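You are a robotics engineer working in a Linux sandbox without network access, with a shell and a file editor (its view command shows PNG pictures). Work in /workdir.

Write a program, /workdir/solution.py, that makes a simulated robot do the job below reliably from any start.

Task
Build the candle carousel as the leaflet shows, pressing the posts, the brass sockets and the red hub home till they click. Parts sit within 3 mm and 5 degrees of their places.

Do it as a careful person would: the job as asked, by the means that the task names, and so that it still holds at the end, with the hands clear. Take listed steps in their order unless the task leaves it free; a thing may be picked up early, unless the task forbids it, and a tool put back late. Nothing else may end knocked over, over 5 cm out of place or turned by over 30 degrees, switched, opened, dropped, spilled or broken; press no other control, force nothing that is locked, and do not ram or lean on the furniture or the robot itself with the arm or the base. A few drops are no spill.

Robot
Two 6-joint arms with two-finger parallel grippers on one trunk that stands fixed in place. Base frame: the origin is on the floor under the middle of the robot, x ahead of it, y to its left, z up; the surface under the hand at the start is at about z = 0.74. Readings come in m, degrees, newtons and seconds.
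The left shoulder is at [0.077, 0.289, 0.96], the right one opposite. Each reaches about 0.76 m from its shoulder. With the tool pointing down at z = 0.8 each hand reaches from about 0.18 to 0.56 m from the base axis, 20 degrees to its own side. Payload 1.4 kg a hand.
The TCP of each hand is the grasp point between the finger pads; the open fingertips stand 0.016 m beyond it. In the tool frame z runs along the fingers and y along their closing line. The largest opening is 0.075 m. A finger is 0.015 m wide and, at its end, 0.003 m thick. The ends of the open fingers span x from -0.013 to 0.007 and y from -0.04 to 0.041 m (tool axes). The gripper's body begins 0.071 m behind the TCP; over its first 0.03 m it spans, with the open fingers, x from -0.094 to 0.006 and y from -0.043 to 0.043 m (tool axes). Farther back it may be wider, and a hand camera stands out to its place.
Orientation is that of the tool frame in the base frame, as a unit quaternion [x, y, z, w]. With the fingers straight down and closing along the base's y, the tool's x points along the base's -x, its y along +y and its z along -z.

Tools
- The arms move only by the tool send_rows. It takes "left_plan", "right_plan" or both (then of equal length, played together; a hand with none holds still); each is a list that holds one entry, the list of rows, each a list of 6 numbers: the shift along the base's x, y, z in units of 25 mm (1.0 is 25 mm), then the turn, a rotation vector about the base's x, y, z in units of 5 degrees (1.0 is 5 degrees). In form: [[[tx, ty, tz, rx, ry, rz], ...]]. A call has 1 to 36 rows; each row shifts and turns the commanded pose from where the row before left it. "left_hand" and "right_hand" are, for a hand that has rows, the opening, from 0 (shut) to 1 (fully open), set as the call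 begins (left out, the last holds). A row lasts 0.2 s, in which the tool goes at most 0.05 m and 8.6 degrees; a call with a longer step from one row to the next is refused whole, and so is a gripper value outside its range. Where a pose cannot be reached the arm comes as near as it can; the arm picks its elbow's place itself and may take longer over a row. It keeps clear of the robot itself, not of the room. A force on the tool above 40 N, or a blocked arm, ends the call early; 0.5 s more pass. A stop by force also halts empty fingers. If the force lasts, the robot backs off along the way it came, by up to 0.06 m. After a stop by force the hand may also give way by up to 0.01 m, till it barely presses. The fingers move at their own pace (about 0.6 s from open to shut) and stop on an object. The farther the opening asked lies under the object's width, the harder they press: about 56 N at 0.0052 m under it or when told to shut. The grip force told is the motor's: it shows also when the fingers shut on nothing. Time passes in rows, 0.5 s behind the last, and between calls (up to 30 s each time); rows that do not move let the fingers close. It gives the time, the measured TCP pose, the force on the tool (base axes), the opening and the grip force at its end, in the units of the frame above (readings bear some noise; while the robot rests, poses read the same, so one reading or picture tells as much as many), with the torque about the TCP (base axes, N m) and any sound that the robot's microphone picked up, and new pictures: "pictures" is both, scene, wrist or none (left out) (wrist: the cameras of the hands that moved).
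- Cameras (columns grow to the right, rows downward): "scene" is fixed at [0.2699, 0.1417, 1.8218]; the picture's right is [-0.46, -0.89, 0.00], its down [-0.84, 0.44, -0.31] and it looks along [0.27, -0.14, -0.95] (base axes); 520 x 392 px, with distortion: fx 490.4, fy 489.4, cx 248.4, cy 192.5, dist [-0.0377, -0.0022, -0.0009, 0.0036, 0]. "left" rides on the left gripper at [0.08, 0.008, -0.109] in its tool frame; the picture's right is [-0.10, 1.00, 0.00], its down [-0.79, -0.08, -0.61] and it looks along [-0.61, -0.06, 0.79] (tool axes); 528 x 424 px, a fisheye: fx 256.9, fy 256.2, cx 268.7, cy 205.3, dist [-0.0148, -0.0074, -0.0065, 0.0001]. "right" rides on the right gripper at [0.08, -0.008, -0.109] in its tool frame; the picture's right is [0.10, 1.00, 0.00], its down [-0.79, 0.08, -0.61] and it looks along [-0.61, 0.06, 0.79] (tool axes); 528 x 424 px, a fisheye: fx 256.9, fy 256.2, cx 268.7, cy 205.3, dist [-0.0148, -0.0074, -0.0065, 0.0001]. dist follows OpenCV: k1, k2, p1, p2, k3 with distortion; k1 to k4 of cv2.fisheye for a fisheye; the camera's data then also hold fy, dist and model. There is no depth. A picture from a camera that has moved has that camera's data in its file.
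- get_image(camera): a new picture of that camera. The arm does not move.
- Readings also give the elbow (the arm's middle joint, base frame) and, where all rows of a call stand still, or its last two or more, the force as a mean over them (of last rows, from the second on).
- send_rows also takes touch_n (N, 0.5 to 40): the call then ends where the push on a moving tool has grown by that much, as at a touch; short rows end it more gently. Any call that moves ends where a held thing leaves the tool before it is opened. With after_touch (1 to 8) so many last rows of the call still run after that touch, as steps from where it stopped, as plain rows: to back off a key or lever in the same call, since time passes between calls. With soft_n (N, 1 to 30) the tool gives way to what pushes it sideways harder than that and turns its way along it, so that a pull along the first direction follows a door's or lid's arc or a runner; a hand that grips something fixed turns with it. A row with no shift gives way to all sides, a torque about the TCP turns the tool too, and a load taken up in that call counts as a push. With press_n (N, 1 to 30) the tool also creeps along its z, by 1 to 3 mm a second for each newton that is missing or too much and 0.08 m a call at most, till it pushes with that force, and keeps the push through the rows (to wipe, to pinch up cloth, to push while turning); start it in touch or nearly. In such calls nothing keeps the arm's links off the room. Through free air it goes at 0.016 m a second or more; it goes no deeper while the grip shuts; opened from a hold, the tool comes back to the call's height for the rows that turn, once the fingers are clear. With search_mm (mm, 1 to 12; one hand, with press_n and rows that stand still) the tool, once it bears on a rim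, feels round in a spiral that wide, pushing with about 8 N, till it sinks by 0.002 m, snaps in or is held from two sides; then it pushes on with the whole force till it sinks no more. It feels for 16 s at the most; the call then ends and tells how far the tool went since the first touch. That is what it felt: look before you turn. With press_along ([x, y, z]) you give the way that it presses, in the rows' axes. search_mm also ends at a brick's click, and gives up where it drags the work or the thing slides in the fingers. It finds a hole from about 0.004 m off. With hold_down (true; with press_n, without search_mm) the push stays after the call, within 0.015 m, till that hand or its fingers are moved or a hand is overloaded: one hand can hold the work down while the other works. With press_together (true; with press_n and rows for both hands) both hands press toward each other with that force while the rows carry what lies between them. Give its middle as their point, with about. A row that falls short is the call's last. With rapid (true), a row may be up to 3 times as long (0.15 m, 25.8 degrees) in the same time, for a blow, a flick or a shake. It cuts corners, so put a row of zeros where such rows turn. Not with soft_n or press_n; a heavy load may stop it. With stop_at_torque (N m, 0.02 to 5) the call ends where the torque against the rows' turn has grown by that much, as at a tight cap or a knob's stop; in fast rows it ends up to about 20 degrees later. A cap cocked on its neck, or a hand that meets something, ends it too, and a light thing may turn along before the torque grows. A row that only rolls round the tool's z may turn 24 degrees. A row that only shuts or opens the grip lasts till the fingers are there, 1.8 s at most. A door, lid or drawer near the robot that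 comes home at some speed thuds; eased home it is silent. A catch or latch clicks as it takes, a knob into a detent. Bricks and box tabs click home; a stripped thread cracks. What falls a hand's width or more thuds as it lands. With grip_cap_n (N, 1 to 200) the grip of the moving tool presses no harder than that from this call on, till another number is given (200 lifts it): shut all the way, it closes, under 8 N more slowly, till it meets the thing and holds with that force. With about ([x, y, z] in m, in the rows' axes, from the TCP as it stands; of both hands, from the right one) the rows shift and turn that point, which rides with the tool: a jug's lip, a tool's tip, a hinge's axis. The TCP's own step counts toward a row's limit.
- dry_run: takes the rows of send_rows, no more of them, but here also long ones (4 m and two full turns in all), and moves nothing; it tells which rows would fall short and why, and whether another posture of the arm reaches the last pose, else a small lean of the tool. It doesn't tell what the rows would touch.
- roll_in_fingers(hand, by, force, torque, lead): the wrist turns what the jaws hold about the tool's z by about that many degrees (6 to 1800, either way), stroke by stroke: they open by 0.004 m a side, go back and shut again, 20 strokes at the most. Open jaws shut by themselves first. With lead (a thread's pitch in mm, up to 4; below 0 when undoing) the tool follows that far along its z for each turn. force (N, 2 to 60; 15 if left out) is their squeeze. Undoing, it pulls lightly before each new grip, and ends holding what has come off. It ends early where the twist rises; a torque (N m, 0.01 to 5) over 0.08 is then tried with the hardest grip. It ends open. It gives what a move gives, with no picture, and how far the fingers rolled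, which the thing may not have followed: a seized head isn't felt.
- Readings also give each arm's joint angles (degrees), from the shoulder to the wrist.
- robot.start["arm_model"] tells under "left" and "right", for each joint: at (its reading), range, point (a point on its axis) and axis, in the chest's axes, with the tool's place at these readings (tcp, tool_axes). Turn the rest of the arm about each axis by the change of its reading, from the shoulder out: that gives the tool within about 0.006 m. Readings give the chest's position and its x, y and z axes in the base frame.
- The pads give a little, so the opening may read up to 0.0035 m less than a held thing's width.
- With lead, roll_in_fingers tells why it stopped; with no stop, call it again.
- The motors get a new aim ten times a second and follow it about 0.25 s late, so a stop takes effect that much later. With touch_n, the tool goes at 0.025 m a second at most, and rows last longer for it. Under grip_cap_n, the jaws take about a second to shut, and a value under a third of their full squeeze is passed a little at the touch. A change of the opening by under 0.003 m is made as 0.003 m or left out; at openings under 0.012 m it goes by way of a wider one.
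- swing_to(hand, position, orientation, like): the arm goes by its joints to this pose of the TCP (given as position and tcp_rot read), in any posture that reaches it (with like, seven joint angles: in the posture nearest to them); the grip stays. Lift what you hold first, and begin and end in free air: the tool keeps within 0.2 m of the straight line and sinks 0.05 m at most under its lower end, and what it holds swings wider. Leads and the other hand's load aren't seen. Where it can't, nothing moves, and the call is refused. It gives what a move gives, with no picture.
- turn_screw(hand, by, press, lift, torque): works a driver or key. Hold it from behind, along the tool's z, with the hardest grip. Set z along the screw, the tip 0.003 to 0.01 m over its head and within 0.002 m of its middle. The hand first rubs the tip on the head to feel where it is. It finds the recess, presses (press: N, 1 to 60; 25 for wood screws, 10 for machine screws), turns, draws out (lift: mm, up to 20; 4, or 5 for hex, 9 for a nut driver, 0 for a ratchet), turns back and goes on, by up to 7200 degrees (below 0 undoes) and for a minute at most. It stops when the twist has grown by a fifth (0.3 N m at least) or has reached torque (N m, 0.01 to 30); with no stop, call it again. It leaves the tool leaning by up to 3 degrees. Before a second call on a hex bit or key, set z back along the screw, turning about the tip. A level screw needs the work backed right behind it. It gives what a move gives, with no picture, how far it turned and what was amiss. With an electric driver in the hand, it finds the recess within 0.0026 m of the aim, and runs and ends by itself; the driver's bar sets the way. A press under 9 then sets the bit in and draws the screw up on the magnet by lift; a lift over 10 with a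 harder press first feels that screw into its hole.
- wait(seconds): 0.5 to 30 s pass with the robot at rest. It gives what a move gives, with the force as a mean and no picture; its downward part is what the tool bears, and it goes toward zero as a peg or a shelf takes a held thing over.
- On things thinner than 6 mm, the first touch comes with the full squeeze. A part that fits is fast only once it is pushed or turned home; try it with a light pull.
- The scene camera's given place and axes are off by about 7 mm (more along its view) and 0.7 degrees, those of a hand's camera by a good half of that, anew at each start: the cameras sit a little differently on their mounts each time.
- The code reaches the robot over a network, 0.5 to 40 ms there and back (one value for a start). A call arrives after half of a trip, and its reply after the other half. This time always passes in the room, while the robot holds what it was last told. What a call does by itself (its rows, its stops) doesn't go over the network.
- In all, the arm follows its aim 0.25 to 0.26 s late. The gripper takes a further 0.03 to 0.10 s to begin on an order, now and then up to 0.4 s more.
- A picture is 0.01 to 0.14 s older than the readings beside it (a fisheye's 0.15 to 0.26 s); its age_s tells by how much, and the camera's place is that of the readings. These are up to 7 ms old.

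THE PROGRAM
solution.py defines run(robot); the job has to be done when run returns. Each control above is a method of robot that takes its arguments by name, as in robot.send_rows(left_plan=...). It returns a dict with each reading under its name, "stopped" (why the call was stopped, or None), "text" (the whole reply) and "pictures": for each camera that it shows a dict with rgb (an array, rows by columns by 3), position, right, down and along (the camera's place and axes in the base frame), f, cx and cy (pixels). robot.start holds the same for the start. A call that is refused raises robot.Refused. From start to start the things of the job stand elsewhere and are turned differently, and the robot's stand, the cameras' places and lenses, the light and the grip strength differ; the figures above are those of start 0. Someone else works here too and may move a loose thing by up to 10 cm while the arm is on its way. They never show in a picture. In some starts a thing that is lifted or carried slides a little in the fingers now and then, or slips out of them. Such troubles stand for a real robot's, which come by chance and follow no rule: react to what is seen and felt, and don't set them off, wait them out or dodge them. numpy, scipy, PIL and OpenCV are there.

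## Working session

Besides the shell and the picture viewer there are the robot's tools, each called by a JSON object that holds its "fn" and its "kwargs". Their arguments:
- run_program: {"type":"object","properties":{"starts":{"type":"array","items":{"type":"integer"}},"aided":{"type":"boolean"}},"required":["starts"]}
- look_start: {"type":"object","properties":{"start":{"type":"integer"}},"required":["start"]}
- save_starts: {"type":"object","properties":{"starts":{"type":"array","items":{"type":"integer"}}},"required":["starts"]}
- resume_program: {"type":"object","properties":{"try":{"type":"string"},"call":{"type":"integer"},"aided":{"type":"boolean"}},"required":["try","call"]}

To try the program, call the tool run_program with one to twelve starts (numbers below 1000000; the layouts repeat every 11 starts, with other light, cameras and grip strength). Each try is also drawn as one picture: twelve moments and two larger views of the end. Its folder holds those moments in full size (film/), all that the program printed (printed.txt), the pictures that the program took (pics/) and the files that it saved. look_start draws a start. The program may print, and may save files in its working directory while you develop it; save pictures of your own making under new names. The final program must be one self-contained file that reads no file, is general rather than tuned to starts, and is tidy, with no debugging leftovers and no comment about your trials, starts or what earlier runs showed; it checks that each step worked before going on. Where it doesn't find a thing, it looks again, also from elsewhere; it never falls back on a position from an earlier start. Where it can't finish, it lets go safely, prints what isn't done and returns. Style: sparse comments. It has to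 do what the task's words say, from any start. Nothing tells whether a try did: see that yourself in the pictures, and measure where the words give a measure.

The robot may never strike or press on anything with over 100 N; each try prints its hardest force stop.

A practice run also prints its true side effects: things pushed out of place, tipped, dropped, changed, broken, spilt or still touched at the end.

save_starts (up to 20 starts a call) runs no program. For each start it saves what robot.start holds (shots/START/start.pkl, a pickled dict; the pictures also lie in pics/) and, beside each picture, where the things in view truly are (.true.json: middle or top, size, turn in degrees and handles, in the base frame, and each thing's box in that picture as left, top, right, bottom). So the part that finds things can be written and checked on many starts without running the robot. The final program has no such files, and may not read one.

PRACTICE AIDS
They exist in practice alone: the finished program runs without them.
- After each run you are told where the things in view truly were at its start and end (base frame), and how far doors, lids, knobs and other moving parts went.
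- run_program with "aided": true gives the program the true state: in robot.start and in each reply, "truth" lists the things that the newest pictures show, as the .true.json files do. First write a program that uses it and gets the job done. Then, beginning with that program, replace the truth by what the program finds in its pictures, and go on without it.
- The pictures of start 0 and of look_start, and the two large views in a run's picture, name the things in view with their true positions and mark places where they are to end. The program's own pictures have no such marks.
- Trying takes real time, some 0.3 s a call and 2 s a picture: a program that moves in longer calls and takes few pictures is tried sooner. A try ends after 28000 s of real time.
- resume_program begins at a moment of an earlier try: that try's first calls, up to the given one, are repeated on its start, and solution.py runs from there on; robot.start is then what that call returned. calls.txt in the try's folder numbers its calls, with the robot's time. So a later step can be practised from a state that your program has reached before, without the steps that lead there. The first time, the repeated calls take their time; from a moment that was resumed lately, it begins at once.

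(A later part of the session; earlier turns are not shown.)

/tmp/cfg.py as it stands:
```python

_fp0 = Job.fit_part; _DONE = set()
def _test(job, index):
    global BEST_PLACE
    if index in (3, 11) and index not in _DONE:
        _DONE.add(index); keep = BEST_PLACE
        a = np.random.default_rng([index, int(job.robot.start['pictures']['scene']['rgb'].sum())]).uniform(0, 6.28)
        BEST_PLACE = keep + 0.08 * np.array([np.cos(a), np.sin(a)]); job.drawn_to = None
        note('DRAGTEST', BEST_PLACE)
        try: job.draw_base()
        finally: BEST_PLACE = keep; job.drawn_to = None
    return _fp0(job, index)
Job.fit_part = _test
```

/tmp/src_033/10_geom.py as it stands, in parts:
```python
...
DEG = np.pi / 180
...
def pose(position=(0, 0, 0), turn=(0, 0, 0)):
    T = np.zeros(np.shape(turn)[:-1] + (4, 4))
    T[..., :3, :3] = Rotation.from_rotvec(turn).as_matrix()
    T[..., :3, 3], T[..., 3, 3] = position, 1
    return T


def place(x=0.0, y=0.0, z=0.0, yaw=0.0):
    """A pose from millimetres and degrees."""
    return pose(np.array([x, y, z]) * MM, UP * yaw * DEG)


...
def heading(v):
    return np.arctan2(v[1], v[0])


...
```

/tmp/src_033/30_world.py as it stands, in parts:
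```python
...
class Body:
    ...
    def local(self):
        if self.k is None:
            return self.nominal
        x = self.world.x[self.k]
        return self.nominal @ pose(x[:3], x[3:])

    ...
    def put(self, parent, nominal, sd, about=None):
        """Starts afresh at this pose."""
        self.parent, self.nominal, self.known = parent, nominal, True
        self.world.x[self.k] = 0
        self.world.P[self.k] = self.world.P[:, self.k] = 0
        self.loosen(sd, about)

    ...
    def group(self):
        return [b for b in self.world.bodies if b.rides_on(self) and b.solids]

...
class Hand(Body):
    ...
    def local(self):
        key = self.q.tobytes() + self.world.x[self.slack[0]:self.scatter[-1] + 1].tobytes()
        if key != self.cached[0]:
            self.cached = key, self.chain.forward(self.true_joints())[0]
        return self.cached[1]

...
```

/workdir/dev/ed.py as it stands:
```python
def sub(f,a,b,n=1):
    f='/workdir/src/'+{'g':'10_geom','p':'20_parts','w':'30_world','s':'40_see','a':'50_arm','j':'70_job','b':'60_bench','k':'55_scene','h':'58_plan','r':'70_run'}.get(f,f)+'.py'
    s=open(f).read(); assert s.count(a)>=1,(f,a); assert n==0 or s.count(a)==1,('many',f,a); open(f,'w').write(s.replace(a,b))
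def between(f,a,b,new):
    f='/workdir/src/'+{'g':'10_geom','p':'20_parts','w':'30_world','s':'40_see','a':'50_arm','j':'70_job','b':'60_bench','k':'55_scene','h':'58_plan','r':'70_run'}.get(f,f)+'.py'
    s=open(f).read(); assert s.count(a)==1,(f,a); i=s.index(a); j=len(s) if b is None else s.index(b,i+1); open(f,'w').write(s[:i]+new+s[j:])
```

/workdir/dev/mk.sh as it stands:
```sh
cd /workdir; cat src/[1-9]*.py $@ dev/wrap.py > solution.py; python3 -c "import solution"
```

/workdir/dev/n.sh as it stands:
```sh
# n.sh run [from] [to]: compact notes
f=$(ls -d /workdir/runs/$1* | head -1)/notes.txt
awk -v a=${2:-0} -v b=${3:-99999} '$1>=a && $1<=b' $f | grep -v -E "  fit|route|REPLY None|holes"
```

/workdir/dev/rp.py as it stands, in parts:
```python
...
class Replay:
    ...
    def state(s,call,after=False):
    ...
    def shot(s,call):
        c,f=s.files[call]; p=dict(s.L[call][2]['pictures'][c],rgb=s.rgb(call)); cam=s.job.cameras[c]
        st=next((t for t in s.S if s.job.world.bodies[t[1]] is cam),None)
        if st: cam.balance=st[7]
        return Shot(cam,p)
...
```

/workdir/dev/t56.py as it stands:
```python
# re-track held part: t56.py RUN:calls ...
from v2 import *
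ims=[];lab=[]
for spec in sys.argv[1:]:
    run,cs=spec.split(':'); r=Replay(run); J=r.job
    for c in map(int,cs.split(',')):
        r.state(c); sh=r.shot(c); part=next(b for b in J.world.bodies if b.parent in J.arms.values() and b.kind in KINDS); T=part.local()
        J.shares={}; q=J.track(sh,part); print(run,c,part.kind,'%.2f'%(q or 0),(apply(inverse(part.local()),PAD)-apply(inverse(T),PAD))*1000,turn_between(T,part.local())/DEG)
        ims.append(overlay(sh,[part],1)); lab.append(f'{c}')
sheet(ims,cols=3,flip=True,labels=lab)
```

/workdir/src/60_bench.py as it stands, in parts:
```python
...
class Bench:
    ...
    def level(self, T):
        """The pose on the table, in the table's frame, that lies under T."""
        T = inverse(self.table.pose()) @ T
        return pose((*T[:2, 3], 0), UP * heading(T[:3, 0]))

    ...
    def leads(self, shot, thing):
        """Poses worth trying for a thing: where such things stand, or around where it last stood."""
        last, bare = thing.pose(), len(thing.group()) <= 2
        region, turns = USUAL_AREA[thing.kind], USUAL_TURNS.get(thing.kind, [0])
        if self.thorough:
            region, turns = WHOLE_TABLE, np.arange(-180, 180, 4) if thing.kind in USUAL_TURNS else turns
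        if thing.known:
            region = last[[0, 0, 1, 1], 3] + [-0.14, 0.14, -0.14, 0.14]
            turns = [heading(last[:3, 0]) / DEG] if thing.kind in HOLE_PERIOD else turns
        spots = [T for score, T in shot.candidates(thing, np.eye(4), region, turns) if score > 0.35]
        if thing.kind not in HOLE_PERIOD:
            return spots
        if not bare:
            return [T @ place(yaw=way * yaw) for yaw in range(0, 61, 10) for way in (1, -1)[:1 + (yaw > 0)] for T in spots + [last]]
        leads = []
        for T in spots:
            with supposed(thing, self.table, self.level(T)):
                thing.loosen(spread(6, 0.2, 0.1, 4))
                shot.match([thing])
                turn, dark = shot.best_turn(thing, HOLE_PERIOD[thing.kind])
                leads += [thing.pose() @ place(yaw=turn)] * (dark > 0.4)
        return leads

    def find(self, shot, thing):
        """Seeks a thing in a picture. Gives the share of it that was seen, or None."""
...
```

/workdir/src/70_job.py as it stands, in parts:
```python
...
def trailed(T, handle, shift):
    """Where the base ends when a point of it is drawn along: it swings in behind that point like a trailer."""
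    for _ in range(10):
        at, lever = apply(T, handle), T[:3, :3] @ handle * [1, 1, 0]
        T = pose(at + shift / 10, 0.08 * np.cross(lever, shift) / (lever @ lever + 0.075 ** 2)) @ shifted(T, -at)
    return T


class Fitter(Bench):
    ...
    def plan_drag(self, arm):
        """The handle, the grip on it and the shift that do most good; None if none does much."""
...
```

{"fn": "run_program", "kwargs": {"starts": [77,79,80], "aided": true}}

```text
start 77: the program ran to its end; ended at 8 s after 3 calls; force stops 0; side effects: none; picture: runs/034_start77/film.png
truly, at the start (base frame, m): carousel base middle [0.484, -0.053, 0.765], turned -90.0 degrees; turntable middle [0.603, 0.161, 0.825], turned -97.0 degrees; fir tree middle [0.532, -0.232, 0.785], turned 1.0 degrees; small candle middle [0.586, -0.356, 0.782], turned 1.0 degrees; fir tree middle [0.533, -0.282, 0.785], turned 1.0 degrees; small candle middle [0.587, -0.406, 0.782], turned 1.0 degrees; fir tree middle [0.533, -0.332, 0.785], turned 1.0 degrees; small candle middle [0.587, -0.456, 0.782], turned 1.0 degrees; cross bar middle [0.385, -0.33, 0.746], turned -100.0 degrees; vane middle [0.473, 0.332, 0.766], turned -12.0 degrees; vane middle [0.463, 0.288, 0.766], turned -12.0 degrees; vane middle [0.453, 0.244, 0.766], turned -12.0 degrees; vane middle [0.444, 0.2, 0.766], turned -12.0 degrees; vane middle [0.434, 0.156, 0.766], turned -12.0 degrees; vane middle [0.424, 0.112, 0.766], turned -12.0 degrees; turned post middle [0.584, -0.256, 0.828], turned 1.0 degrees
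truly, at the end (base frame, m): carousel base middle [0.484, -0.053, 0.765], turned -90.0 degrees; turntable middle [0.603, 0.161, 0.825], turned -97.0 degrees; fir tree middle [0.532, -0.232, 0.785], turned 1.0 degrees; small candle middle [0.586, -0.356, 0.782], turned 1.0 degrees; fir tree middle [0.533, -0.282, 0.785], turned 1.0 degrees; small candle middle [0.587, -0.406, 0.782], turned 1.0 degrees; fir tree middle [0.533, -0.332, 0.785], turned 1.0 degrees; small candle middle [0.587, -0.456, 0.782], turned 1.0 degrees; cross bar middle [0.385, -0.33, 0.746], turned -100.0 degrees; vane middle [0.473, 0.332, 0.766], turned -12.0 degrees; vane middle [0.463, 0.288, 0.766], turned -12.0 degrees; vane middle [0.453, 0.244, 0.766], turned -12.0 degrees; vane middle [0.444, 0.2, 0.766], turned -12.0 degrees; vane middle [0.434, 0.156, 0.766], turned -12.0 degrees; vane middle [0.424, 0.112, 0.766], turned -12.0 degrees; turned post middle [0.584, -0.256, 0.828], turned 1.0 degrees
leads < find < scan < survey < persist TypeError: can't multiply sequence by non-int of type 'numpy.bool'
cpu 2 calls 3

start 79: the program ran to its end; ended at 8 s after 3 calls; force stops 0; side effects: none; picture: runs/034_start79/film.png
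truly, at the start (base frame, m): carousel base middle [0.538, -0.04, 0.765], turned -89.0 degrees; turntable middle [0.623, 0.176, 0.825], turned -100.0 degrees; fir tree middle [0.526, -0.251, 0.785], turned 7.0 degrees; small candle middle [0.592, -0.369, 0.782], turned 7.0 degrees; fir tree middle [0.532, -0.301, 0.785], turned 7.0 degrees; small candle middle [0.598, -0.419, 0.782], turned 7.0 degrees; fir tree middle [0.538, -0.35, 0.785], turned 7.0 degrees; small candle middle [0.604, -0.468, 0.782], turned 7.0 degrees; cross bar middle [0.367, -0.28, 0.746], turned -116.0 degrees; vane middle [0.446, 0.362, 0.766], turned -6.0 degrees; vane middle [0.441, 0.318, 0.766], turned -6.0 degrees; vane middle [0.436, 0.273, 0.766], turned -6.0 degrees; vane middle [0.431, 0.228, 0.766], turned -6.0 degrees; vane middle [0.426, 0.183, 0.766], turned -6.0 degrees; vane middle [0.422, 0.139, 0.766], turned -6.0 degrees; turned post middle [0.58, -0.27, 0.828], turned 7.0 degrees
truly, at the end (base frame, m): carousel base middle [0.538, -0.04, 0.765], turned -89.0 degrees; turntable middle [0.623, 0.176, 0.825], turned -100.0 degrees; fir tree middle [0.526, -0.251, 0.785], turned 7.0 degrees; small candle middle [0.592, -0.369, 0.782], turned 7.0 degrees; fir tree middle [0.532, -0.301, 0.785], turned 7.0 degrees; small candle middle [0.598, -0.419, 0.782], turned 7.0 degrees; fir tree middle [0.538, -0.35, 0.785], turned 7.0 degrees; small candle middle [0.604, -0.468, 0.782], turned 7.0 degrees; cross bar middle [0.367, -0.28, 0.746], turned -116.0 degrees; vane middle [0.446, 0.362, 0.766], turned -6.0 degrees; vane middle [0.441, 0.318, 0.766], turned -6.0 degrees; vane middle [0.436, 0.273, 0.766], turned -6.0 degrees; vane middle [0.431, 0.228, 0.766], turned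 -6.0 degrees; vane middle [0.426, 0.183, 0.766], turned -6.0 degrees; vane middle [0.422, 0.139, 0.766], turned -6.0 degrees; turned post middle [0.58, -0.27, 0.828], turned 7.0 degrees
leads < find < scan < survey < persist TypeError: can't multiply sequence by non-int of type 'numpy.bool'
cpu 3 calls 3

start 80: the program ran to its end; ended at 8 s after 3 calls; force stops 0; side effects: none; picture: runs/034_start80/film.png
truly, at the start (base frame, m): carousel base middle [0.492, -0.046, 0.765], turned -89.0 degrees; turntable middle [0.554, 0.153, 0.825], turned -82.0 degrees; fir tree middle [0.549, -0.215, 0.785], turned -10.0 degrees; small candle middle [0.579, -0.347, 0.782], turned -10.0 degrees; fir tree middle [0.541, -0.264, 0.785], turned -10.0 degrees; small candle middle [0.571, -0.396, 0.782], turned -10.0 degrees; fir tree middle [0.532, -0.313, 0.785], turned -10.0 degrees; small candle middle [0.563, -0.445, 0.782], turned -10.0 degrees; cross bar middle [0.396, -0.309, 0.746], turned -99.0 degrees; vane middle [0.421, 0.394, 0.766], turned -6.0 degrees; vane middle [0.416, 0.349, 0.766], turned -6.0 degrees; vane middle [0.411, 0.304, 0.766], turned -6.0 degrees; vane middle [0.406, 0.26, 0.766], turned -6.0 degrees; vane middle [0.401, 0.215, 0.766], turned -6.0 degrees; vane middle [0.396, 0.17, 0.766], turned -6.0 degrees; turned post middle [0.596, -0.248, 0.828], turned -10.0 degrees
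truly, at the end (base frame, m): carousel base middle [0.492, -0.046, 0.765], turned -89.0 degrees; turntable middle [0.554, 0.153, 0.825], turned -82.0 degrees; fir tree middle [0.549, -0.215, 0.785], turned -10.0 degrees; small candle middle [0.579, -0.347, 0.782], turned -10.0 degrees; fir tree middle [0.541, -0.264, 0.785], turned -10.0 degrees; small candle middle [0.571, -0.396, 0.782], turned -10.0 degrees; fir tree middle [0.532, -0.313, 0.785], turned -10.0 degrees; small candle middle [0.563, -0.445, 0.782], turned -10.0 degrees; cross bar middle [0.396, -0.309, 0.746], turned -99.0 degrees; vane middle [0.421, 0.394, 0.766], turned -6.0 degrees; vane middle [0.416, 0.349, 0.766], turned -6.0 degrees; vane middle [0.411, 0.304, 0.766], turned -6.0 degrees; vane middle [0.406, 0.26, 0.766], turned -6.0 degrees; vane middle [0.401, 0.215, 0.766], turned -6.0 degrees; vane middle [0.396, 0.17, 0.766], turned -6.0 degrees; turned post middle [0.596, -0.248, 0.828], turned -10.0 degrees
leads < find < scan < survey < persist TypeError: can't multiply sequence by non-int of type 'numpy.bool'
cpu 2 calls 3
```

```bash
cd /workdir/dev; export OMP_NUM_THREADS=1; cat > /tmp/e4.py <<'EOF'
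from ed import *
sub('b', """                leads += [thing.pose() @ place(yaw=turn)] * (dark > 0.4)
""", """                if dark > 0.4:
                    leads.append(thing.pose() @ place(yaw=turn))
""")
EOF
PYTHONPATH=.:$PYTHONPATH python3 /tmp/e4.py; sh mk.sh /tmp/cfg.py; cat rp.py; cat > t60.py <<'EOF'
from v2 import *
import time
r=Replay('033_start80'); J=r.job
for c in (583,610):
    r.state(c); sh=r.shot(c); print(J.base.pose()[:3,3], heading(J.base.pose()[:3,0])/DEG); t=time.time()
    print(c, J.find(sh,J.base), J.base.pose()[:3,3], heading(J.base.pose()[:3,0])/DEG, time.time()-t)
r.state(560); J.pressed={b for b in J.base.group() if b.kind in('post','socket')}
T=J.base.pose(); print(T[:3,3], heading(T[:3,0])/DEG)
for i in range(3):
    t=time.time(); p=J.plan_drag(J.arms['right'])
    if p is None: break
    T=trailed(J.base.pose(),p[0].local()[:3,3],p[2]); print(p[0].kind,p[0].local()[:3,3],p[2],'->',T[:3,3],heading(T[:3,0])/DEG,time.time()-t)
    J.base.put(J.table,J.level(T),np.zeros(6))
EOF
python3 t60.py; python3 t56.py 033_start77:100,105,125 032_start74:241 032_start73:229 033_start74:623
```

```text
from lib import *
class Replay:
    def __init__(s,run):
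        run=sorted(glob.glob(f'/workdir/runs/{run}*'))[0].split('/')[-1]
        s.run=run; s.L=load(run); s.S=pickle.load(open(f'/workdir/runs/{run}/state.pkl','rb')); s.snap=pickle.load(open(f'/workdir/runs/{run}/snap.pkl','rb'))
        fs=[f for f in sorted(glob.glob(f'/workdir/runs/{run}/pics/*.png'),key=lambda f:int(f.split('/')[-1].split('_')[0])) if not f.split('/')[-1].startswith('000')]
        s.files={}
        fs=fs[::-1]
        for i,(n,k,r) in list(enumerate(s.L))[:0:-1]:
            for c in r.get('pictures',{}):
                f=next((f for f in fs if f.endswith(c+'.png')),None)
                if f: fs.remove(f); s.files[i]=(c,f)
        class R: start=s.L[0][2]
        s.job=Job(R)
    def rgb(s,call): return np.array(Image.open(s.files[call][1]).convert('RGB'))
    def state(s,call,after=False):
        st=[t for t in s.S if t[0]<=call][-1] if after else next(t for t in s.S if t[0]>=call)
        n,cam,bodies,x,P,B,H,bal=st[:8]; W=s.job.world; W.focus=st[8] if len(st)>8 else np.zeros(3)
        if after: H=next(t for t in s.S if t[0]>=call)[6]
        W.x=(st[9] if after and len(st)>9 else x).copy(); W.P=None if P is None else P.astype(float)
        if len(B)==len(W.bodies)-1:
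            B=[(None if p is None else p+(p>=10),nom,kn) for p,nom,kn in B]; B.insert(10,(None,np.eye(4),True)); bodies=[i+(i>=10) for i in bodies]
        for b,(p,nom,kn) in zip(W.bodies,B): b.parent=None if p is None else W.bodies[p]; b.nominal=nom; b.known=kn
        for h,(q,play,w) in zip([b for b in W.bodies if b.kind=='hand'],H): h.q,h.play,h.width=q,play,w; h.fingers[0].nominal=pose((0,-w/2,0)); h.fingers[1].nominal=pose((0,w/2,0))
        return [W.bodies[i] for i in bodies]
    def shot(s,call):
        c,f=s.files[call]; p=dict(s.L[call][2]['pictures'][c],rgb=s.rgb(call)); cam=s.job.cameras[c]
        st=next((t for t in s.S if s.job.world.bodies[t[1]] is cam),None)
        if st: cam.balance=st[7]
        return Shot(cam,p)
    def fitted(s,call,scale=1,last=True):
        im=cv2.resize(s.rgb(call),None,fx=scale,fy=scale,interpolation=cv2.INTER_CUBIC)
        for n,cam,label,uv,wt,plain in s.snap:
            if n==call:
                for u,a,pl in zip(uv,wt,plain):
                    cv2.circle(im,tuple(int(v) for v in np.round((u+0.5)*scale-0.5)),1 if scale>2 else 0,(0,255,255) if a>0.5 else (0,0,255) if pl else (255,0,255),-1)
        return im
[ 0.46 -0.02  0.74] -0.23245418052766312
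583 None [ 0.46 -0.02  0.74] -0.23245418052766312 4.356300354003906
[ 0.46 -0.02  0.74] -0.23250840151943872
610 0.8042100647505204 [ 0.4  -0.04  0.74] -39.84573915231097 5.655116558074951
[ 0.38 -0.09  0.74] -8.886938794248998
socket [0.09 0.   0.02] [0.08 0.08 0.  ] -> [ 0.46 -0.05  0.74] 14.10473423027353 5.7702317237854
socket [-0.05  0.07  0.02] [-0.    0.04  0.  ] -> [ 0.45 -0.02  0.74] 6.729187586910327 5.686198949813843
033_start77 100 post 0.62 [-0.34 -0.03 -0.05] [ 0.02  0.45 -0.01]
033_start77 105 post 0.61 [0.38 0.07 0.15] [ 0.02  0.15 -0.02]
033_start77 125 post 0.60 [ 0.05  0.03 -0.05] [0.   0.09 0.03]
032_start74 241 post 0.81 [-2.56 -3.19 14.16] [-0.09  8.96 -0.15]Traceback (most recent call last):
  File "/workdir/dev/t56.py", line 7, in <module>
    r.state(c); sh=r.shot(c); part=next(b for b in J.world.bodies if b.parent in J.arms.values() and b.kind in KINDS); T=part.local()
                                   ~~~~^^^^^^^^^^^^^^^^^^^^^^^^^^^^^^^^^^^^^^^^^^^^^^^^^^^^^^^^^^^^^^^^^^^^^^^^^^^^^^
StopIteration
```

{"fn": "run_program", "kwargs": {"starts": [77,79,80], "aided": true}}

```text
start 77: the program ran to its end; ended at 1731 s after 1017 calls; force stops 0; side effects: none; picture: runs/035_start77/film.png
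truly, at the start (base frame, m): carousel base middle [0.484, -0.053, 0.765], turned -90.0 degrees; turntable middle [0.603, 0.161, 0.825], turned -97.0 degrees; fir tree middle [0.532, -0.232, 0.785], turned 1.0 degrees; small candle middle [0.586, -0.356, 0.782], turned 1.0 degrees; fir tree middle [0.533, -0.282, 0.785], turned 1.0 degrees; small candle middle [0.587, -0.406, 0.782], turned 1.0 degrees; fir tree middle [0.533, -0.332, 0.785], turned 1.0 degrees; small candle middle [0.587, -0.456, 0.782], turned 1.0 degrees; cross bar middle [0.385, -0.33, 0.746], turned -100.0 degrees; vane middle [0.473, 0.332, 0.766], turned -12.0 degrees; vane middle [0.463, 0.288, 0.766], turned -12.0 degrees; vane middle [0.453, 0.244, 0.766], turned -12.0 degrees; vane middle [0.444, 0.2, 0.766], turned -12.0 degrees; vane middle [0.434, 0.156, 0.766], turned -12.0 degrees; vane middle [0.424, 0.112, 0.766], turned -12.0 degrees; turned post middle [0.584, -0.256, 0.828], turned 1.0 degrees
truly, at the end (base frame, m): carousel base middle [0.452, -0.053, 0.765], turned -89.0 degrees; turntable middle [0.452, -0.053, 0.853], turned 14.0 degrees; fir tree middle [0.46, -0.089, 0.802], turned 55.0 degrees; small candle middle [0.543, -0.052, 0.805], turned 91.0 degrees; fir tree middle [0.416, -0.043, 0.802], turned 48.0 degrees; small candle middle [0.398, 0.019, 0.804], turned 46.0 degrees; fir tree middle [0.479, -0.028, 0.802], turned -53.0 degrees; small candle middle [0.401, -0.128, 0.804], turned 33.0 degrees; cross bar middle [0.452, -0.053, 0.9], turned -89.0 degrees; vane middle [0.495, -0.104, 0.947], turned -49.0 degrees; vane middle [0.518, -0.041, 0.947], turned 11.0 degrees; vane middle [0.474, 0.01, 0.947], turned 71.0 degrees; vane middle [0.408, -0.002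, 0.947], turned 131.0 degrees; vane middle [0.386, -0.066, 0.947], turned -169.0 degrees; vane middle [0.429, -0.117, 0.947], turned -109.0 degrees; turned post middle [0.453, -0.131, 0.83], turned 23.0 degrees
The carousel is built.
cpu 317 calls 1017

start 79: the program ran to its end; ended at 1803 s after 1053 calls; force stops 0; side effects: none; picture: runs/035_start79/film.png
truly, at the start (base frame, m): carousel base middle [0.538, -0.04, 0.765], turned -89.0 degrees; turntable middle [0.623, 0.176, 0.825], turned -100.0 degrees; fir tree middle [0.526, -0.251, 0.785], turned 7.0 degrees; small candle middle [0.592, -0.369, 0.782], turned 7.0 degrees; fir tree middle [0.532, -0.301, 0.785], turned 7.0 degrees; small candle middle [0.598, -0.419, 0.782], turned 7.0 degrees; fir tree middle [0.538, -0.35, 0.785], turned 7.0 degrees; small candle middle [0.604, -0.468, 0.782], turned 7.0 degrees; cross bar middle [0.367, -0.28, 0.746], turned -116.0 degrees; vane middle [0.446, 0.362, 0.766], turned -6.0 degrees; vane middle [0.441, 0.318, 0.766], turned -6.0 degrees; vane middle [0.436, 0.273, 0.766], turned -6.0 degrees; vane middle [0.431, 0.228, 0.766], turned -6.0 degrees; vane middle [0.426, 0.183, 0.766], turned -6.0 degrees; vane middle [0.422, 0.139, 0.766], turned -6.0 degrees; turned post middle [0.58, -0.27, 0.828], turned 7.0 degrees
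truly, at the end (base frame, m): carousel base middle [0.449, -0.031, 0.765], turned -86.0 degrees; turntable middle [0.449, -0.031, 0.853], turned 27.0 degrees; fir tree middle [0.466, -0.064, 0.802], turned 104.0 degrees; small candle middle [0.539, -0.025, 0.803], turned 104.0 degrees; fir tree middle [0.412, -0.029, 0.802], turned 60.0 degrees; small candle middle [0.393, 0.04, 0.804], turned 66.0 degrees; fir tree middle [0.469, 0.001, 0.802], turned -22.0 degrees; small candle middle [0.402, -0.107, 0.804], turned 54.0 degrees; cross bar middle [0.449, -0.031, 0.9], turned -86.0 degrees; vane middle [0.492, -0.082, 0.947], turned -50.0 degrees; vane middle [0.515, -0.019, 0.947], turned 10.0 degrees; vane middle [0.472, 0.033, 0.947], turned 70.0 degrees; vane middle [0.406, 0.021, 0.947], turned 130.0 degrees; vane middle [0.383, -0.042, 0.947], turned -170.0 degrees; vane middle [0.426, -0.094, 0.947], turned -110.0 degrees; turned post middle [0.454, -0.108, 0.83], turned 40.0 degrees
The carousel is built.
cpu 314 calls 1053

start 80: the program ran to its end; ended at 1933 s after 1121 calls; force stops 0; side effects: none; picture: runs/035_start80/film.png
truly, at the start (base frame, m): carousel base middle [0.492, -0.046, 0.765], turned -89.0 degrees; turntable middle [0.554, 0.153, 0.825], turned -82.0 degrees; fir tree middle [0.549, -0.215, 0.785], turned -10.0 degrees; small candle middle [0.579, -0.347, 0.782], turned -10.0 degrees; fir tree middle [0.541, -0.264, 0.785], turned -10.0 degrees; small candle middle [0.571, -0.396, 0.782], turned -10.0 degrees; fir tree middle [0.532, -0.313, 0.785], turned -10.0 degrees; small candle middle [0.563, -0.445, 0.782], turned -10.0 degrees; cross bar middle [0.396, -0.309, 0.746], turned -99.0 degrees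; vane middle [0.421, 0.394, 0.766], turned -6.0 degrees; vane middle [0.416, 0.349, 0.766], turned -6.0 degrees; vane middle [0.411, 0.304, 0.766], turned -6.0 degrees; vane middle [0.406, 0.26, 0.766], turned -6.0 degrees; vane middle [0.401, 0.215, 0.766], turned -6.0 degrees; vane middle [0.396, 0.17, 0.766], turned -6.0 degrees; turned post middle [0.596, -0.248, 0.828], turned -10.0 degrees
truly, at the end (base frame, m): carousel base middle [0.426, -0.036, 0.765], turned -84.0 degrees; turntable middle [0.426, -0.036, 0.853], turned 157.0 degrees; fir tree middle [0.441, -0.001, 0.802], turned -120.0 degrees; small candle middle [0.517, -0.025, 0.805], turned 91.0 degrees; fir tree middle [0.448, -0.065, 0.802], turned -116.0 degrees; small candle middle [0.366, 0.033, 0.804], turned 49.0 degrees; fir tree middle [0.389, -0.04, 0.802], turned -79.0 degrees; small candle middle [0.382, -0.115, 0.804], turned 37.0 degrees; cross bar middle [0.426, -0.035, 0.9], turned -84.0 degrees; vane middle [0.474, -0.083, 0.947], turned -45.0 degrees; vane middle [0.491, -0.018, 0.947], turned 15.0 degrees; vane middle [0.444, 0.029, 0.947], turned 75.0 degrees; vane middle [0.379, 0.012, 0.947], turned 135.0 degrees; vane middle [0.361, -0.052, 0.947], turned -165.0 degrees; vane middle [0.408, -0.1, 0.947], turned -105.0 degrees; turned post middle [0.435, -0.113, 0.83], turned 10.0 degrees
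The carousel is built.
cpu 349 calls 1121
```

```bash
cd /workdir/dev; export OMP_NUM_THREADS=1; for r in 035_start77 035_start79 035_start80; do echo == $r; grep "TROUBLE\|DRAGTEST\| draw \|base now\|shifted\| find \|discovered" ../runs/$r/notes.txt | cut -c1-150 | awk '$1>14'; awk '/STEP 7/{p=1} /STEP 10/{p=0} p' ../runs/$r/notes.txt | grep "STEP\|push\|dip\|wiggle\|seated\|down" | cut -c1-120;  done
```

```text
== 035_start77
17 find base [0.48 -0.05 0.74] 0.165 [0.165]
17 find base [0.45 -0.03 0.74] 0.199 [0.199]
17 find base [0.48 -0.01 0.74] 0.255 [0.255]
17 TROUBLE the base is not where it was drag grasp look
20 find base [0.43 -0.08 0.74] 0.913 [0.913]
22 draw [28.3 3.3 0.0] pin 7.32 0.0444 0.0159
39 base now [-1.6 -1.1 -0.1 0.1 -0.1 -1.4] [453.1 -72.7 740.6] -4.34
151 DRAGTEST [0.40 0.04]
151 draw [-70.9 28.4 0.0] post 20.6 0.094 0.0641
151 draw [-35.4 14.2 0.0] post 20.6 0.094 0.0624
172 base now [-2.8 -1.4 0.0 0.0 0.0 -1.9] [434.2 -57.4 740.2] 2.38
533 DRAGTEST [0.49 -0.09]
533 draw [50.5 -14.0 0.0] socket 8.15 0.054 0.0201
554 base now [-0.92 0.49 0.14 -0.06 0.01 -0.04] [450.5 -56.9 740.0] 1.3
554 draw [36.4 -13.4 0.0] socket 8.15 0.0432 0.0214
578 base now [-1.26 1.08 0.26 -0.08 0.01 0.15] [453.8 -56.9 740.1] 0.636
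991 shifted base 0.633 0.742
371 STEP 7 socket cpu 124 wall 558
418 dip [0.3 -0.0 1.9 -0.1 -0.3 0.1]
419 wiggle [0.0 -0.1 3.3 -0.1 -0.3 0.1]
420 push 19 [0.00 -0.00] [527.3 -55.8 786.1] True
420 pushed [-0.2 -0.2 9.6 -0.1 -0.4 0.1]
420 down [-0.19 -0.17 -0.96 -0.08 -0.41 0.08]
420 seated [-0.19 -0.17 -0.96 -0.08 -0.41 0.08] [-0.13 0.02 0.99 -0.85 -1.18 -0.13]
425 STEP 8 socket cpu 139 wall 647
454 dip [0.4 0.5 2.1 -0.3 -0.4 0.2]
455 wiggle [0.1 -0.0 3.0 -0.3 -0.3 0.1]
456 push 19 [0.00 -0.00] [379.7 10.6 788.8] False
456 pushed [0.9 0.5 5.9 -0.2 -0.5 0.1]
456 down [0.9 0.5 -4.7 -0.2 -0.5 0.1]
457 push 19 [0.40 0.20] [379.4 10.0 786.0] True
457 seated [1.3 1.2 -1.9 0.0 -0.6 0.2] [-0.56 0.20 0.34 -0.26 -0.95 -0.03]
462 STEP 9 socket cpu 149 wall 719
489 dip [0.4 -0.2 2.2 0.5 -1.4 0.1]
490 wiggle [0.2 -0.3 2.8 0.5 -1.4 0.1]
491 push 19 [0.00 -0.00] [387.1 -136.3 788.0] False
491 pushed [0.3 1.5 5.5 1.0 -1.6 0.5]
491 down [0.3 1.5 -5.1 1.0 -1.6 0.5]
492 push 19 [0.20 1.04] [386.9 -137.3 783.9] True
492 seated [0.5 2.8 -0.9 1.6 -1.8 0.9] [-0.95 0.43 0.29 -0.38 -1.12 0.05]
== 035_start79
32 base now [-0.6 1.0 0.1 -0.0 0.1 -8.3] [463.8 -43.9 740.9] -7.98
159 DRAGTEST [0.40 0.04]
159 draw [-69.2 13.5 0.0] post 20.6 0.0984 0.0551
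159 draw [-34.6 6.7 0.0] post 20.6 0.0984 0.0497
185 base now [0.5 -1.3 0.1 -0.0 0.0 2.4] [447.4 -31.8 740.4] 3.25
567 DRAGTEST [0.46 0.07]
380 STEP 7 socket cpu 121 wall 569
410 dip [0.2 -0.3 2.8 0.5 -0.3 -0.8]
411 wiggle [0.3 -1.4 5.2 0.1 -0.5 -0.9]
411 down [0.3 -1.4 -5.4 0.1 -0.5 -0.9]
412 push 19 [0.20 -0.98] [539.5 -30.8 785.4] True
412 seated [-0.41 -0.49 -0.52 0.26 -0.09 -0.74] [-1.0 0.3 1.3 0.4 2.4 0.1]
417 STEP 8 socket cpu 132 wall 633
447 dip [0.4 0.4 2.8 0.5 0.0 0.1]
448 wiggle [0.0 0.1 3.6 0.5 0.1 0.1]
448 down [0.0 0.1 -7.0 0.5 0.1 0.1]
449 push 19 [0.00 0.00] [390.3 34.5 788.5] False
450 push 25 [0.10 0.11] [389.6 33.9 785.0] True
450 seated [1.30 1.38 -0.98 0.92 -0.37 0.08] [-0.09 0.04 1.04 -0.66 -1.27 -0.14]
455 STEP 9 socket cpu 145 wall 719
485 dip [0.2 -0.2 1.6 0.1 -0.3 0.2]
486 wiggle [0.7 -0.8 2.8 0.5 -0.3 0.2]
487 push 19 [0.28 -0.34] [400.6 -112.8 789.7] False
487 pushed [-0.5 1.2 5.1 1.5 -0.1 0.9]
487 down [-0.5 1.2 -5.5 1.5 -0.1 0.9]
488 push 19 [-0.31 0.72] [399.4 -111.0 789.3] False
489 push 25 [0.30 -0.23] [399.5 -112.9 785.5] True
489 seated [0.8 1.7 -1.2 2.2 -0.5 1.1] [-0.01 0.01 0.69 -0.76 -0.62 0.05]
== 035_start80
31 base now [-2.0 0.3 0.1 -0.0 -0.0 -4.7] [463.6 -34.1 739.7] -3.35
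55 shifted post 0.697 0.807
109 shifted post 0.652 0.76
160 DRAGTEST [0.54 0.01]
160 draw [72.1 49.9 0.0] post 20.8 0.105 0.0755
160 draw [36.0 25.0 0.0] post 20.8 0.105 0.0689
181 base now [-0.13 -0.53 0.13 0.01 0.03 -0.49] [484.3 -23.6 739.9] 6.22
189 shifted tray 0.692 0.695
545 DRAGTEST [0.38 -0.04]
545 draw [-102.8 -11.6 0.0] socket 8.38 0.111 0.00758
545 draw [-51.4 -5.8 0.0] socket 7.94 0.111 0.0593
545 draw [-102.8 -11.6 0.0] socket 8.41 0.111 0.0819
545 draw [-51.4 -5.8 0.0] socket 8.74 0.111 0.0894
565 shifted base 0.589 0.727
565 base now [0.9 8.7 0.2 -0.0 -0.1 -5.4] [419.8 -30.8 740.0] -6.46
565 draw [-35.7 -4.4 0.0] post -0.897 0.0607 0.0183
565 draw [-17.8 -2.2 0.0] post 1.96 0.0607 0.0359
565 draw [-35.7 -4.4 0.0] socket 7.21 0.0607 0.0363
565 draw [-35.7 -4.4 0.0] socket 8.06 0.0607 0.016
565 draw [-17.8 -2.2 0.0] socket 8.09 0.0607 0.0371
588 base now [0.53 -0.03 0.10 0.00 0.01 0.08] [404.8 -34.0 740.0] 2.16
588 draw [-20.7 -1.2 0.0] socket 7.34 0.023 0.00278
610 base now [0.91 0.06 0.49 -0.08 0.12 -0.32] [402.8 -36.8 740.4] 0.181
610 draw [57.2 26.8 0.0] socket 5.94 0.0705 0.022
610 draw [28.6 13.4 0.0] socket 6.23 0.0705 0.0368
610 draw [57.2 26.8 0.0] socket 9.22 0.0705 0.0376
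610 draw [28.6 13.4 0.0] socket 9.18 0.0705 0.0423
631 base now [-1.6 -4.3 0.2 -0.2 0.1 2.4] [425.6 -33.5 740.1] 6.57
386 STEP 7 socket cpu 123 wall 558
419 dip [0.7 0.3 3.2 0.6 -0.8 -0.2]
420 push 19 [0.02 0.01] [576.3 -21.2 784.9] True
420 pushed [-1.1 2.8 8.7 1.7 -0.3 0.2]
420 down [-1.1 2.8 -1.9 1.7 -0.3 0.2]
420 seated [-1.1 2.8 -1.9 1.7 -0.3 0.2] [-0.49 -0.18 0.74 -0.58 -0.89 0.07]
425 STEP 8 socket cpu 135 wall 622
455 dip [0.1 0.1 2.3 0.5 -0.6 -0.0]
456 wiggle [-0.1 -0.1 2.5 0.5 -0.6 -0.0]
457 push 19 [-0.00 -0.00] [424.2 41.3 788.7] False
457 pushed [0.1 -0.2 4.9 0.6 -0.8 -0.1]
457 down [0.1 -0.2 -5.7 0.6 -0.8 -0.1]
458 push 19 [0.00 -0.00] [424.3 41.3 787.9] False
459 push 25 [0.00 -0.00] [423.6 40.8 784.3] True
459 seated [0.91 0.43 -1.24 0.90 -1.10 -0.12] [-0.6 0.2 0.7 0.3 -1.5 -0.1]
464 STEP 9 socket cpu 147 wall 706
494 dip [0.7 0.4 2.9 -0.1 -0.6 0.4]
495 wiggle [0.5 0.4 3.4 -0.1 -0.6 0.4]
496 push 19 [0.00 0.00] [438.3 -105.5 788.5] False
496 pushed [0.6 0.2 5.9 -0.0 -0.7 0.4]
496 down [0.6 0.2 -4.7 -0.0 -0.7 0.4]
497 push 19 [0.00 0.00] [438.2 -105.5 787.7] False
498 push 25 [0.00 0.00] [438.0 -105.7 784.8] True
498 seated [1.05 0.51 -0.98 0.17 -1.08 0.39] [-0.08 -0.09 0.52 0.01 0.94 0.07]
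```

```bash
cd /workdir/dev; export OMP_NUM_THREADS=1; cat t14.py; sh n.sh 035_start77 533 578 | grep -v "  fit" | cut -c1-160; python3 t14.py 035_start77 546 554 right;  python3 t14.py 035_start77 570 578 right; python3 t14.py 035_start77 164 172 right
```

```text
from rp import *
r=Replay(sys.argv[1]); a,b=int(sys.argv[2]),int(sys.argv[3]); side=sys.argv[4]
np.set_printoptions(precision=1,suppress=True,linewidth=200)
for i in range(a,b+1):
    n,k,rep=r.L[i]
    if side+'_plan' in k:
        rows=np.array(k[side+'_plan'][0]); print(i,len(rows),'rows',rows.sum(0)*[25,25,25,5,5,5],'pos',np.array(rep[side+'_position'])*1000,'q',np.array(rep[side+'_joint angles'])[[0,1,3,4,5,6]],'F',rep[side+'_contact_force'],'t',rep['clock'], rep.get('stopped') or '')
    elif n=='get_image': print(i,k,rep.get('clock'), [(c,p.get('age_s')) for c,p in rep['pictures'].items()])
533 placed candle [-0.2 0.2 0.3 -1.2 2.9 0.0] 0.913 [526.6 -52.5 768.4]
533 STEP 11 candle cpu 174 wall 851
533 DRAGTEST [0.49 -0.09]
533 draw [50.5 -14.0 0.0] socket 8.15 0.054 0.0201
533 withdraw [-0.0 -0.0 30.0]
536 withdraw [3.9 0.9 -0.0]
546 grip miss [0.23 0.09 0.73 -0.24 0.14 0.02]
548 width 0.019
554 base now [-0.92 0.49 0.14 -0.06 0.01 -0.04] [450.5 -56.9 740.0] 1.3
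554 draw [36.4 -13.4 0.0] socket 8.15 0.0432 0.0214
554 withdraw [-12.0 -58.8 -0.0]
570 grip miss [0.35 -0.13 1.21 0.26 -0.19 -0.13]
572 width 0.0194
578 base now [-1.26 1.08 0.26 -0.08 0.01 0.15] [453.8 -56.9 740.1] 0.636
578 plan candle 30 20.8 20.5
578 withdraw [-11.5 -58.9 -0.0]
546 3 rows [-0.4  0.8 -0.3 -0.   0.   0.1] pos [523.8 -56.7 777.9] q [ 16.6  57.6  73.6  29.3  41.3 -55.7] F [0.1, 0.6, -0.2] t 917.4 
547 1 rows [ 0.2 -0.2 -0.4 -0.  -0.  -0. ] pos [523.8 -56.8 777.9] q [ 16.6  57.6  73.6  29.3  41.3 -55.7] F [0.5, -0.1, -0.8] t 918.1 
548 1 rows [0. 0. 0. 0. 0. 0.] pos [524.1 -56.9 778. ] q [ 16.6  57.6  73.6  29.3  41.3 -55.7] F [-0.1, 0.7, -0.1] t 919.0 
549 27 rows [ 58.3 -22.5  -8.7   0.2  -1.5  -0.1] pos [543.6 -61.  780.1] q [ 14.5  71.1  46.6  52.2  37.  -58.7] F [-18.4, -0.4, 3.1] t 925.0 
550 2 rows [-38.7  18.1  11.2   1.5   9.2   1. ] pos [540.9 -59.3 781.1] q [ 14.7  70.9  46.8  52.6  36.7 -58.7] F [-3.7, -1.3, 0.7] t 926.0 
551 1 rows [-2.7  1.7  1.   0.2  0.5  0.2] pos [540.1 -58.5 781.2] q [ 14.8  70.8  46.9  52.5  36.7 -58.7] F [-1.3, 0.3, -1.7] t 926.7 
552 1 rows [0. 0. 0. 0. 0. 0.] pos [540.2 -58.7 781.3] q [ 14.8  70.8  46.9  52.5  36.7 -58.7] F [-0.2, -0.3, 0.8] t 927.6 
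553 7 rows [ 4.   0.5 56.4  0.4 -1.9 -0.1] pos [541.7 -58.2 817.7] q [ 14.8  67.8  44.4  57.5  36.7 -58.7] F [-0.1, 0.7, -2.9] t 929.8 
554 {'camera': 'right'} None [('right', 0.216)]
570 3 rows [-0.1 -0.1  0.1  0.1  0.  -0.1] pos [537.5 -58.4 778.8] q [ 15.5  62.3  64.4  35.8  39.4 -55.5] F [1.6, 0.0, 0.4] t 954.2 
571 1 rows [-0.5  0.2 -0.9 -0.1  0.1  0. ] pos [537.4 -58.2 778.8] q [ 15.5  62.3  64.5  35.7  39.4 -55.5] F [2.8, 0.7, 0.3] t 954.9 
572 1 rows [0. 0. 0. 0. 0. 0.] pos [537.5 -58.1 778.8] q [ 15.5  62.3  64.4  35.7  39.4 -55.5] F [1.4, -0.7, -0.9] t 955.9 
573 23 rows [ 43.5 -22.3  -9.9   0.1  -1.3  -0.1] pos [547.4 -62.3 779.5] q [ 14.   73.4  42.5  54.4  35.8 -58.3] F [-17.3, 0.9, 2.2] t 961.0 
574 2 rows [-33.7  18.3  10.8   1.4   7.6   1.2] pos [545.2 -61.2 780. ] q [ 14.1  73.1  43.2  54.4  35.6 -58.3] F [-5.9, -1.9, 0.0] t 961.9 
575 1 rows [-2.2  1.1  0.5  0.1  0.3  0.2] pos [544.  -60.4 780.4] q [ 14.2  72.8  43.6  54.2  35.6 -58.3] F [0.5, -0.4, -0.7] t 962.6 
576 1 rows [0. 0. 0. 0. 0. 0.] pos [543.7 -60.  780.8] q [ 14.2  72.9  43.5  54.4  35.4 -58.3] F [-1.2, -0.5, -0.2] t 963.5 
577 7 rows [ 3.1  1.2 57.2  0.5 -1.8  0. ] pos [544.2 -60.2 813.8] q [ 14.2  70.1  41.4  59.   35.4 -58.3] F [-0.4, 0.0, -3.4] t 965.5 
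578 {'camera': 'right'} None [('right', 0.206)]
164 {'camera': 'right'} None [('right', 0.214)]
165 1 rows [ 3.   2.  21.2  0.8 -1.5 -0.1] pos [455.8   5.6 856.2] q [38.2 45.2 70.  44.  95.3 14.7] F [1.0, 1.4, 0.0] t 278.2 
166 1 rows [0. 0. 0. 0. 0. 0.] pos [455.8   5.7 856.2] q [38.1 45.2 70.  44.  95.3 14.7] F [1.7, 0.8, 0.9] t 279.1 
167 9 rows [-46.1  20.    8.2   1.2   0.2   0.1] pos [426.8  20.8 858.2] q [42.  40.8 77.2 40.2 97.  17.9] F [9.1, 3.6, 0.7] t 281.5 
168 1 rows [17.3 -4.9 -5.9 -0.6 -1.5  0.1] pos [427.7  20.3 857.9] q [41.9 41.  77.1 40.2 97.2 18.1] F [2.2, 1.5, -0.3] t 282.2 
169 1 rows [ 0.9 -0.5 -0.3 -0.1 -0.1 -0.3] pos [428.1  20.  857.9] q [41.8 41.  77.1 40.2 97.2 18.1] F [-0.2, -1.5, -1.5] t 282.9 
170 1 rows [0. 0. 0. 0. 0. 0.] pos [427.8  20.4 857.9] q [41.9 41.  77.1 40.2 97.2 18.1] F [-0.4, -0.2, -0.6] t 283.8 
171 7 rows [ 0.9 -0.2 52.5  1.1 -1.1  0. ] pos [428.6  19.7 891.5] q [41.8 39.4 72.  46.9 97.2 18. ] F [-0.6, 0.0, -2.9] t 285.8 
172 {'camera': 'right'} None [('right', 0.218)]
```

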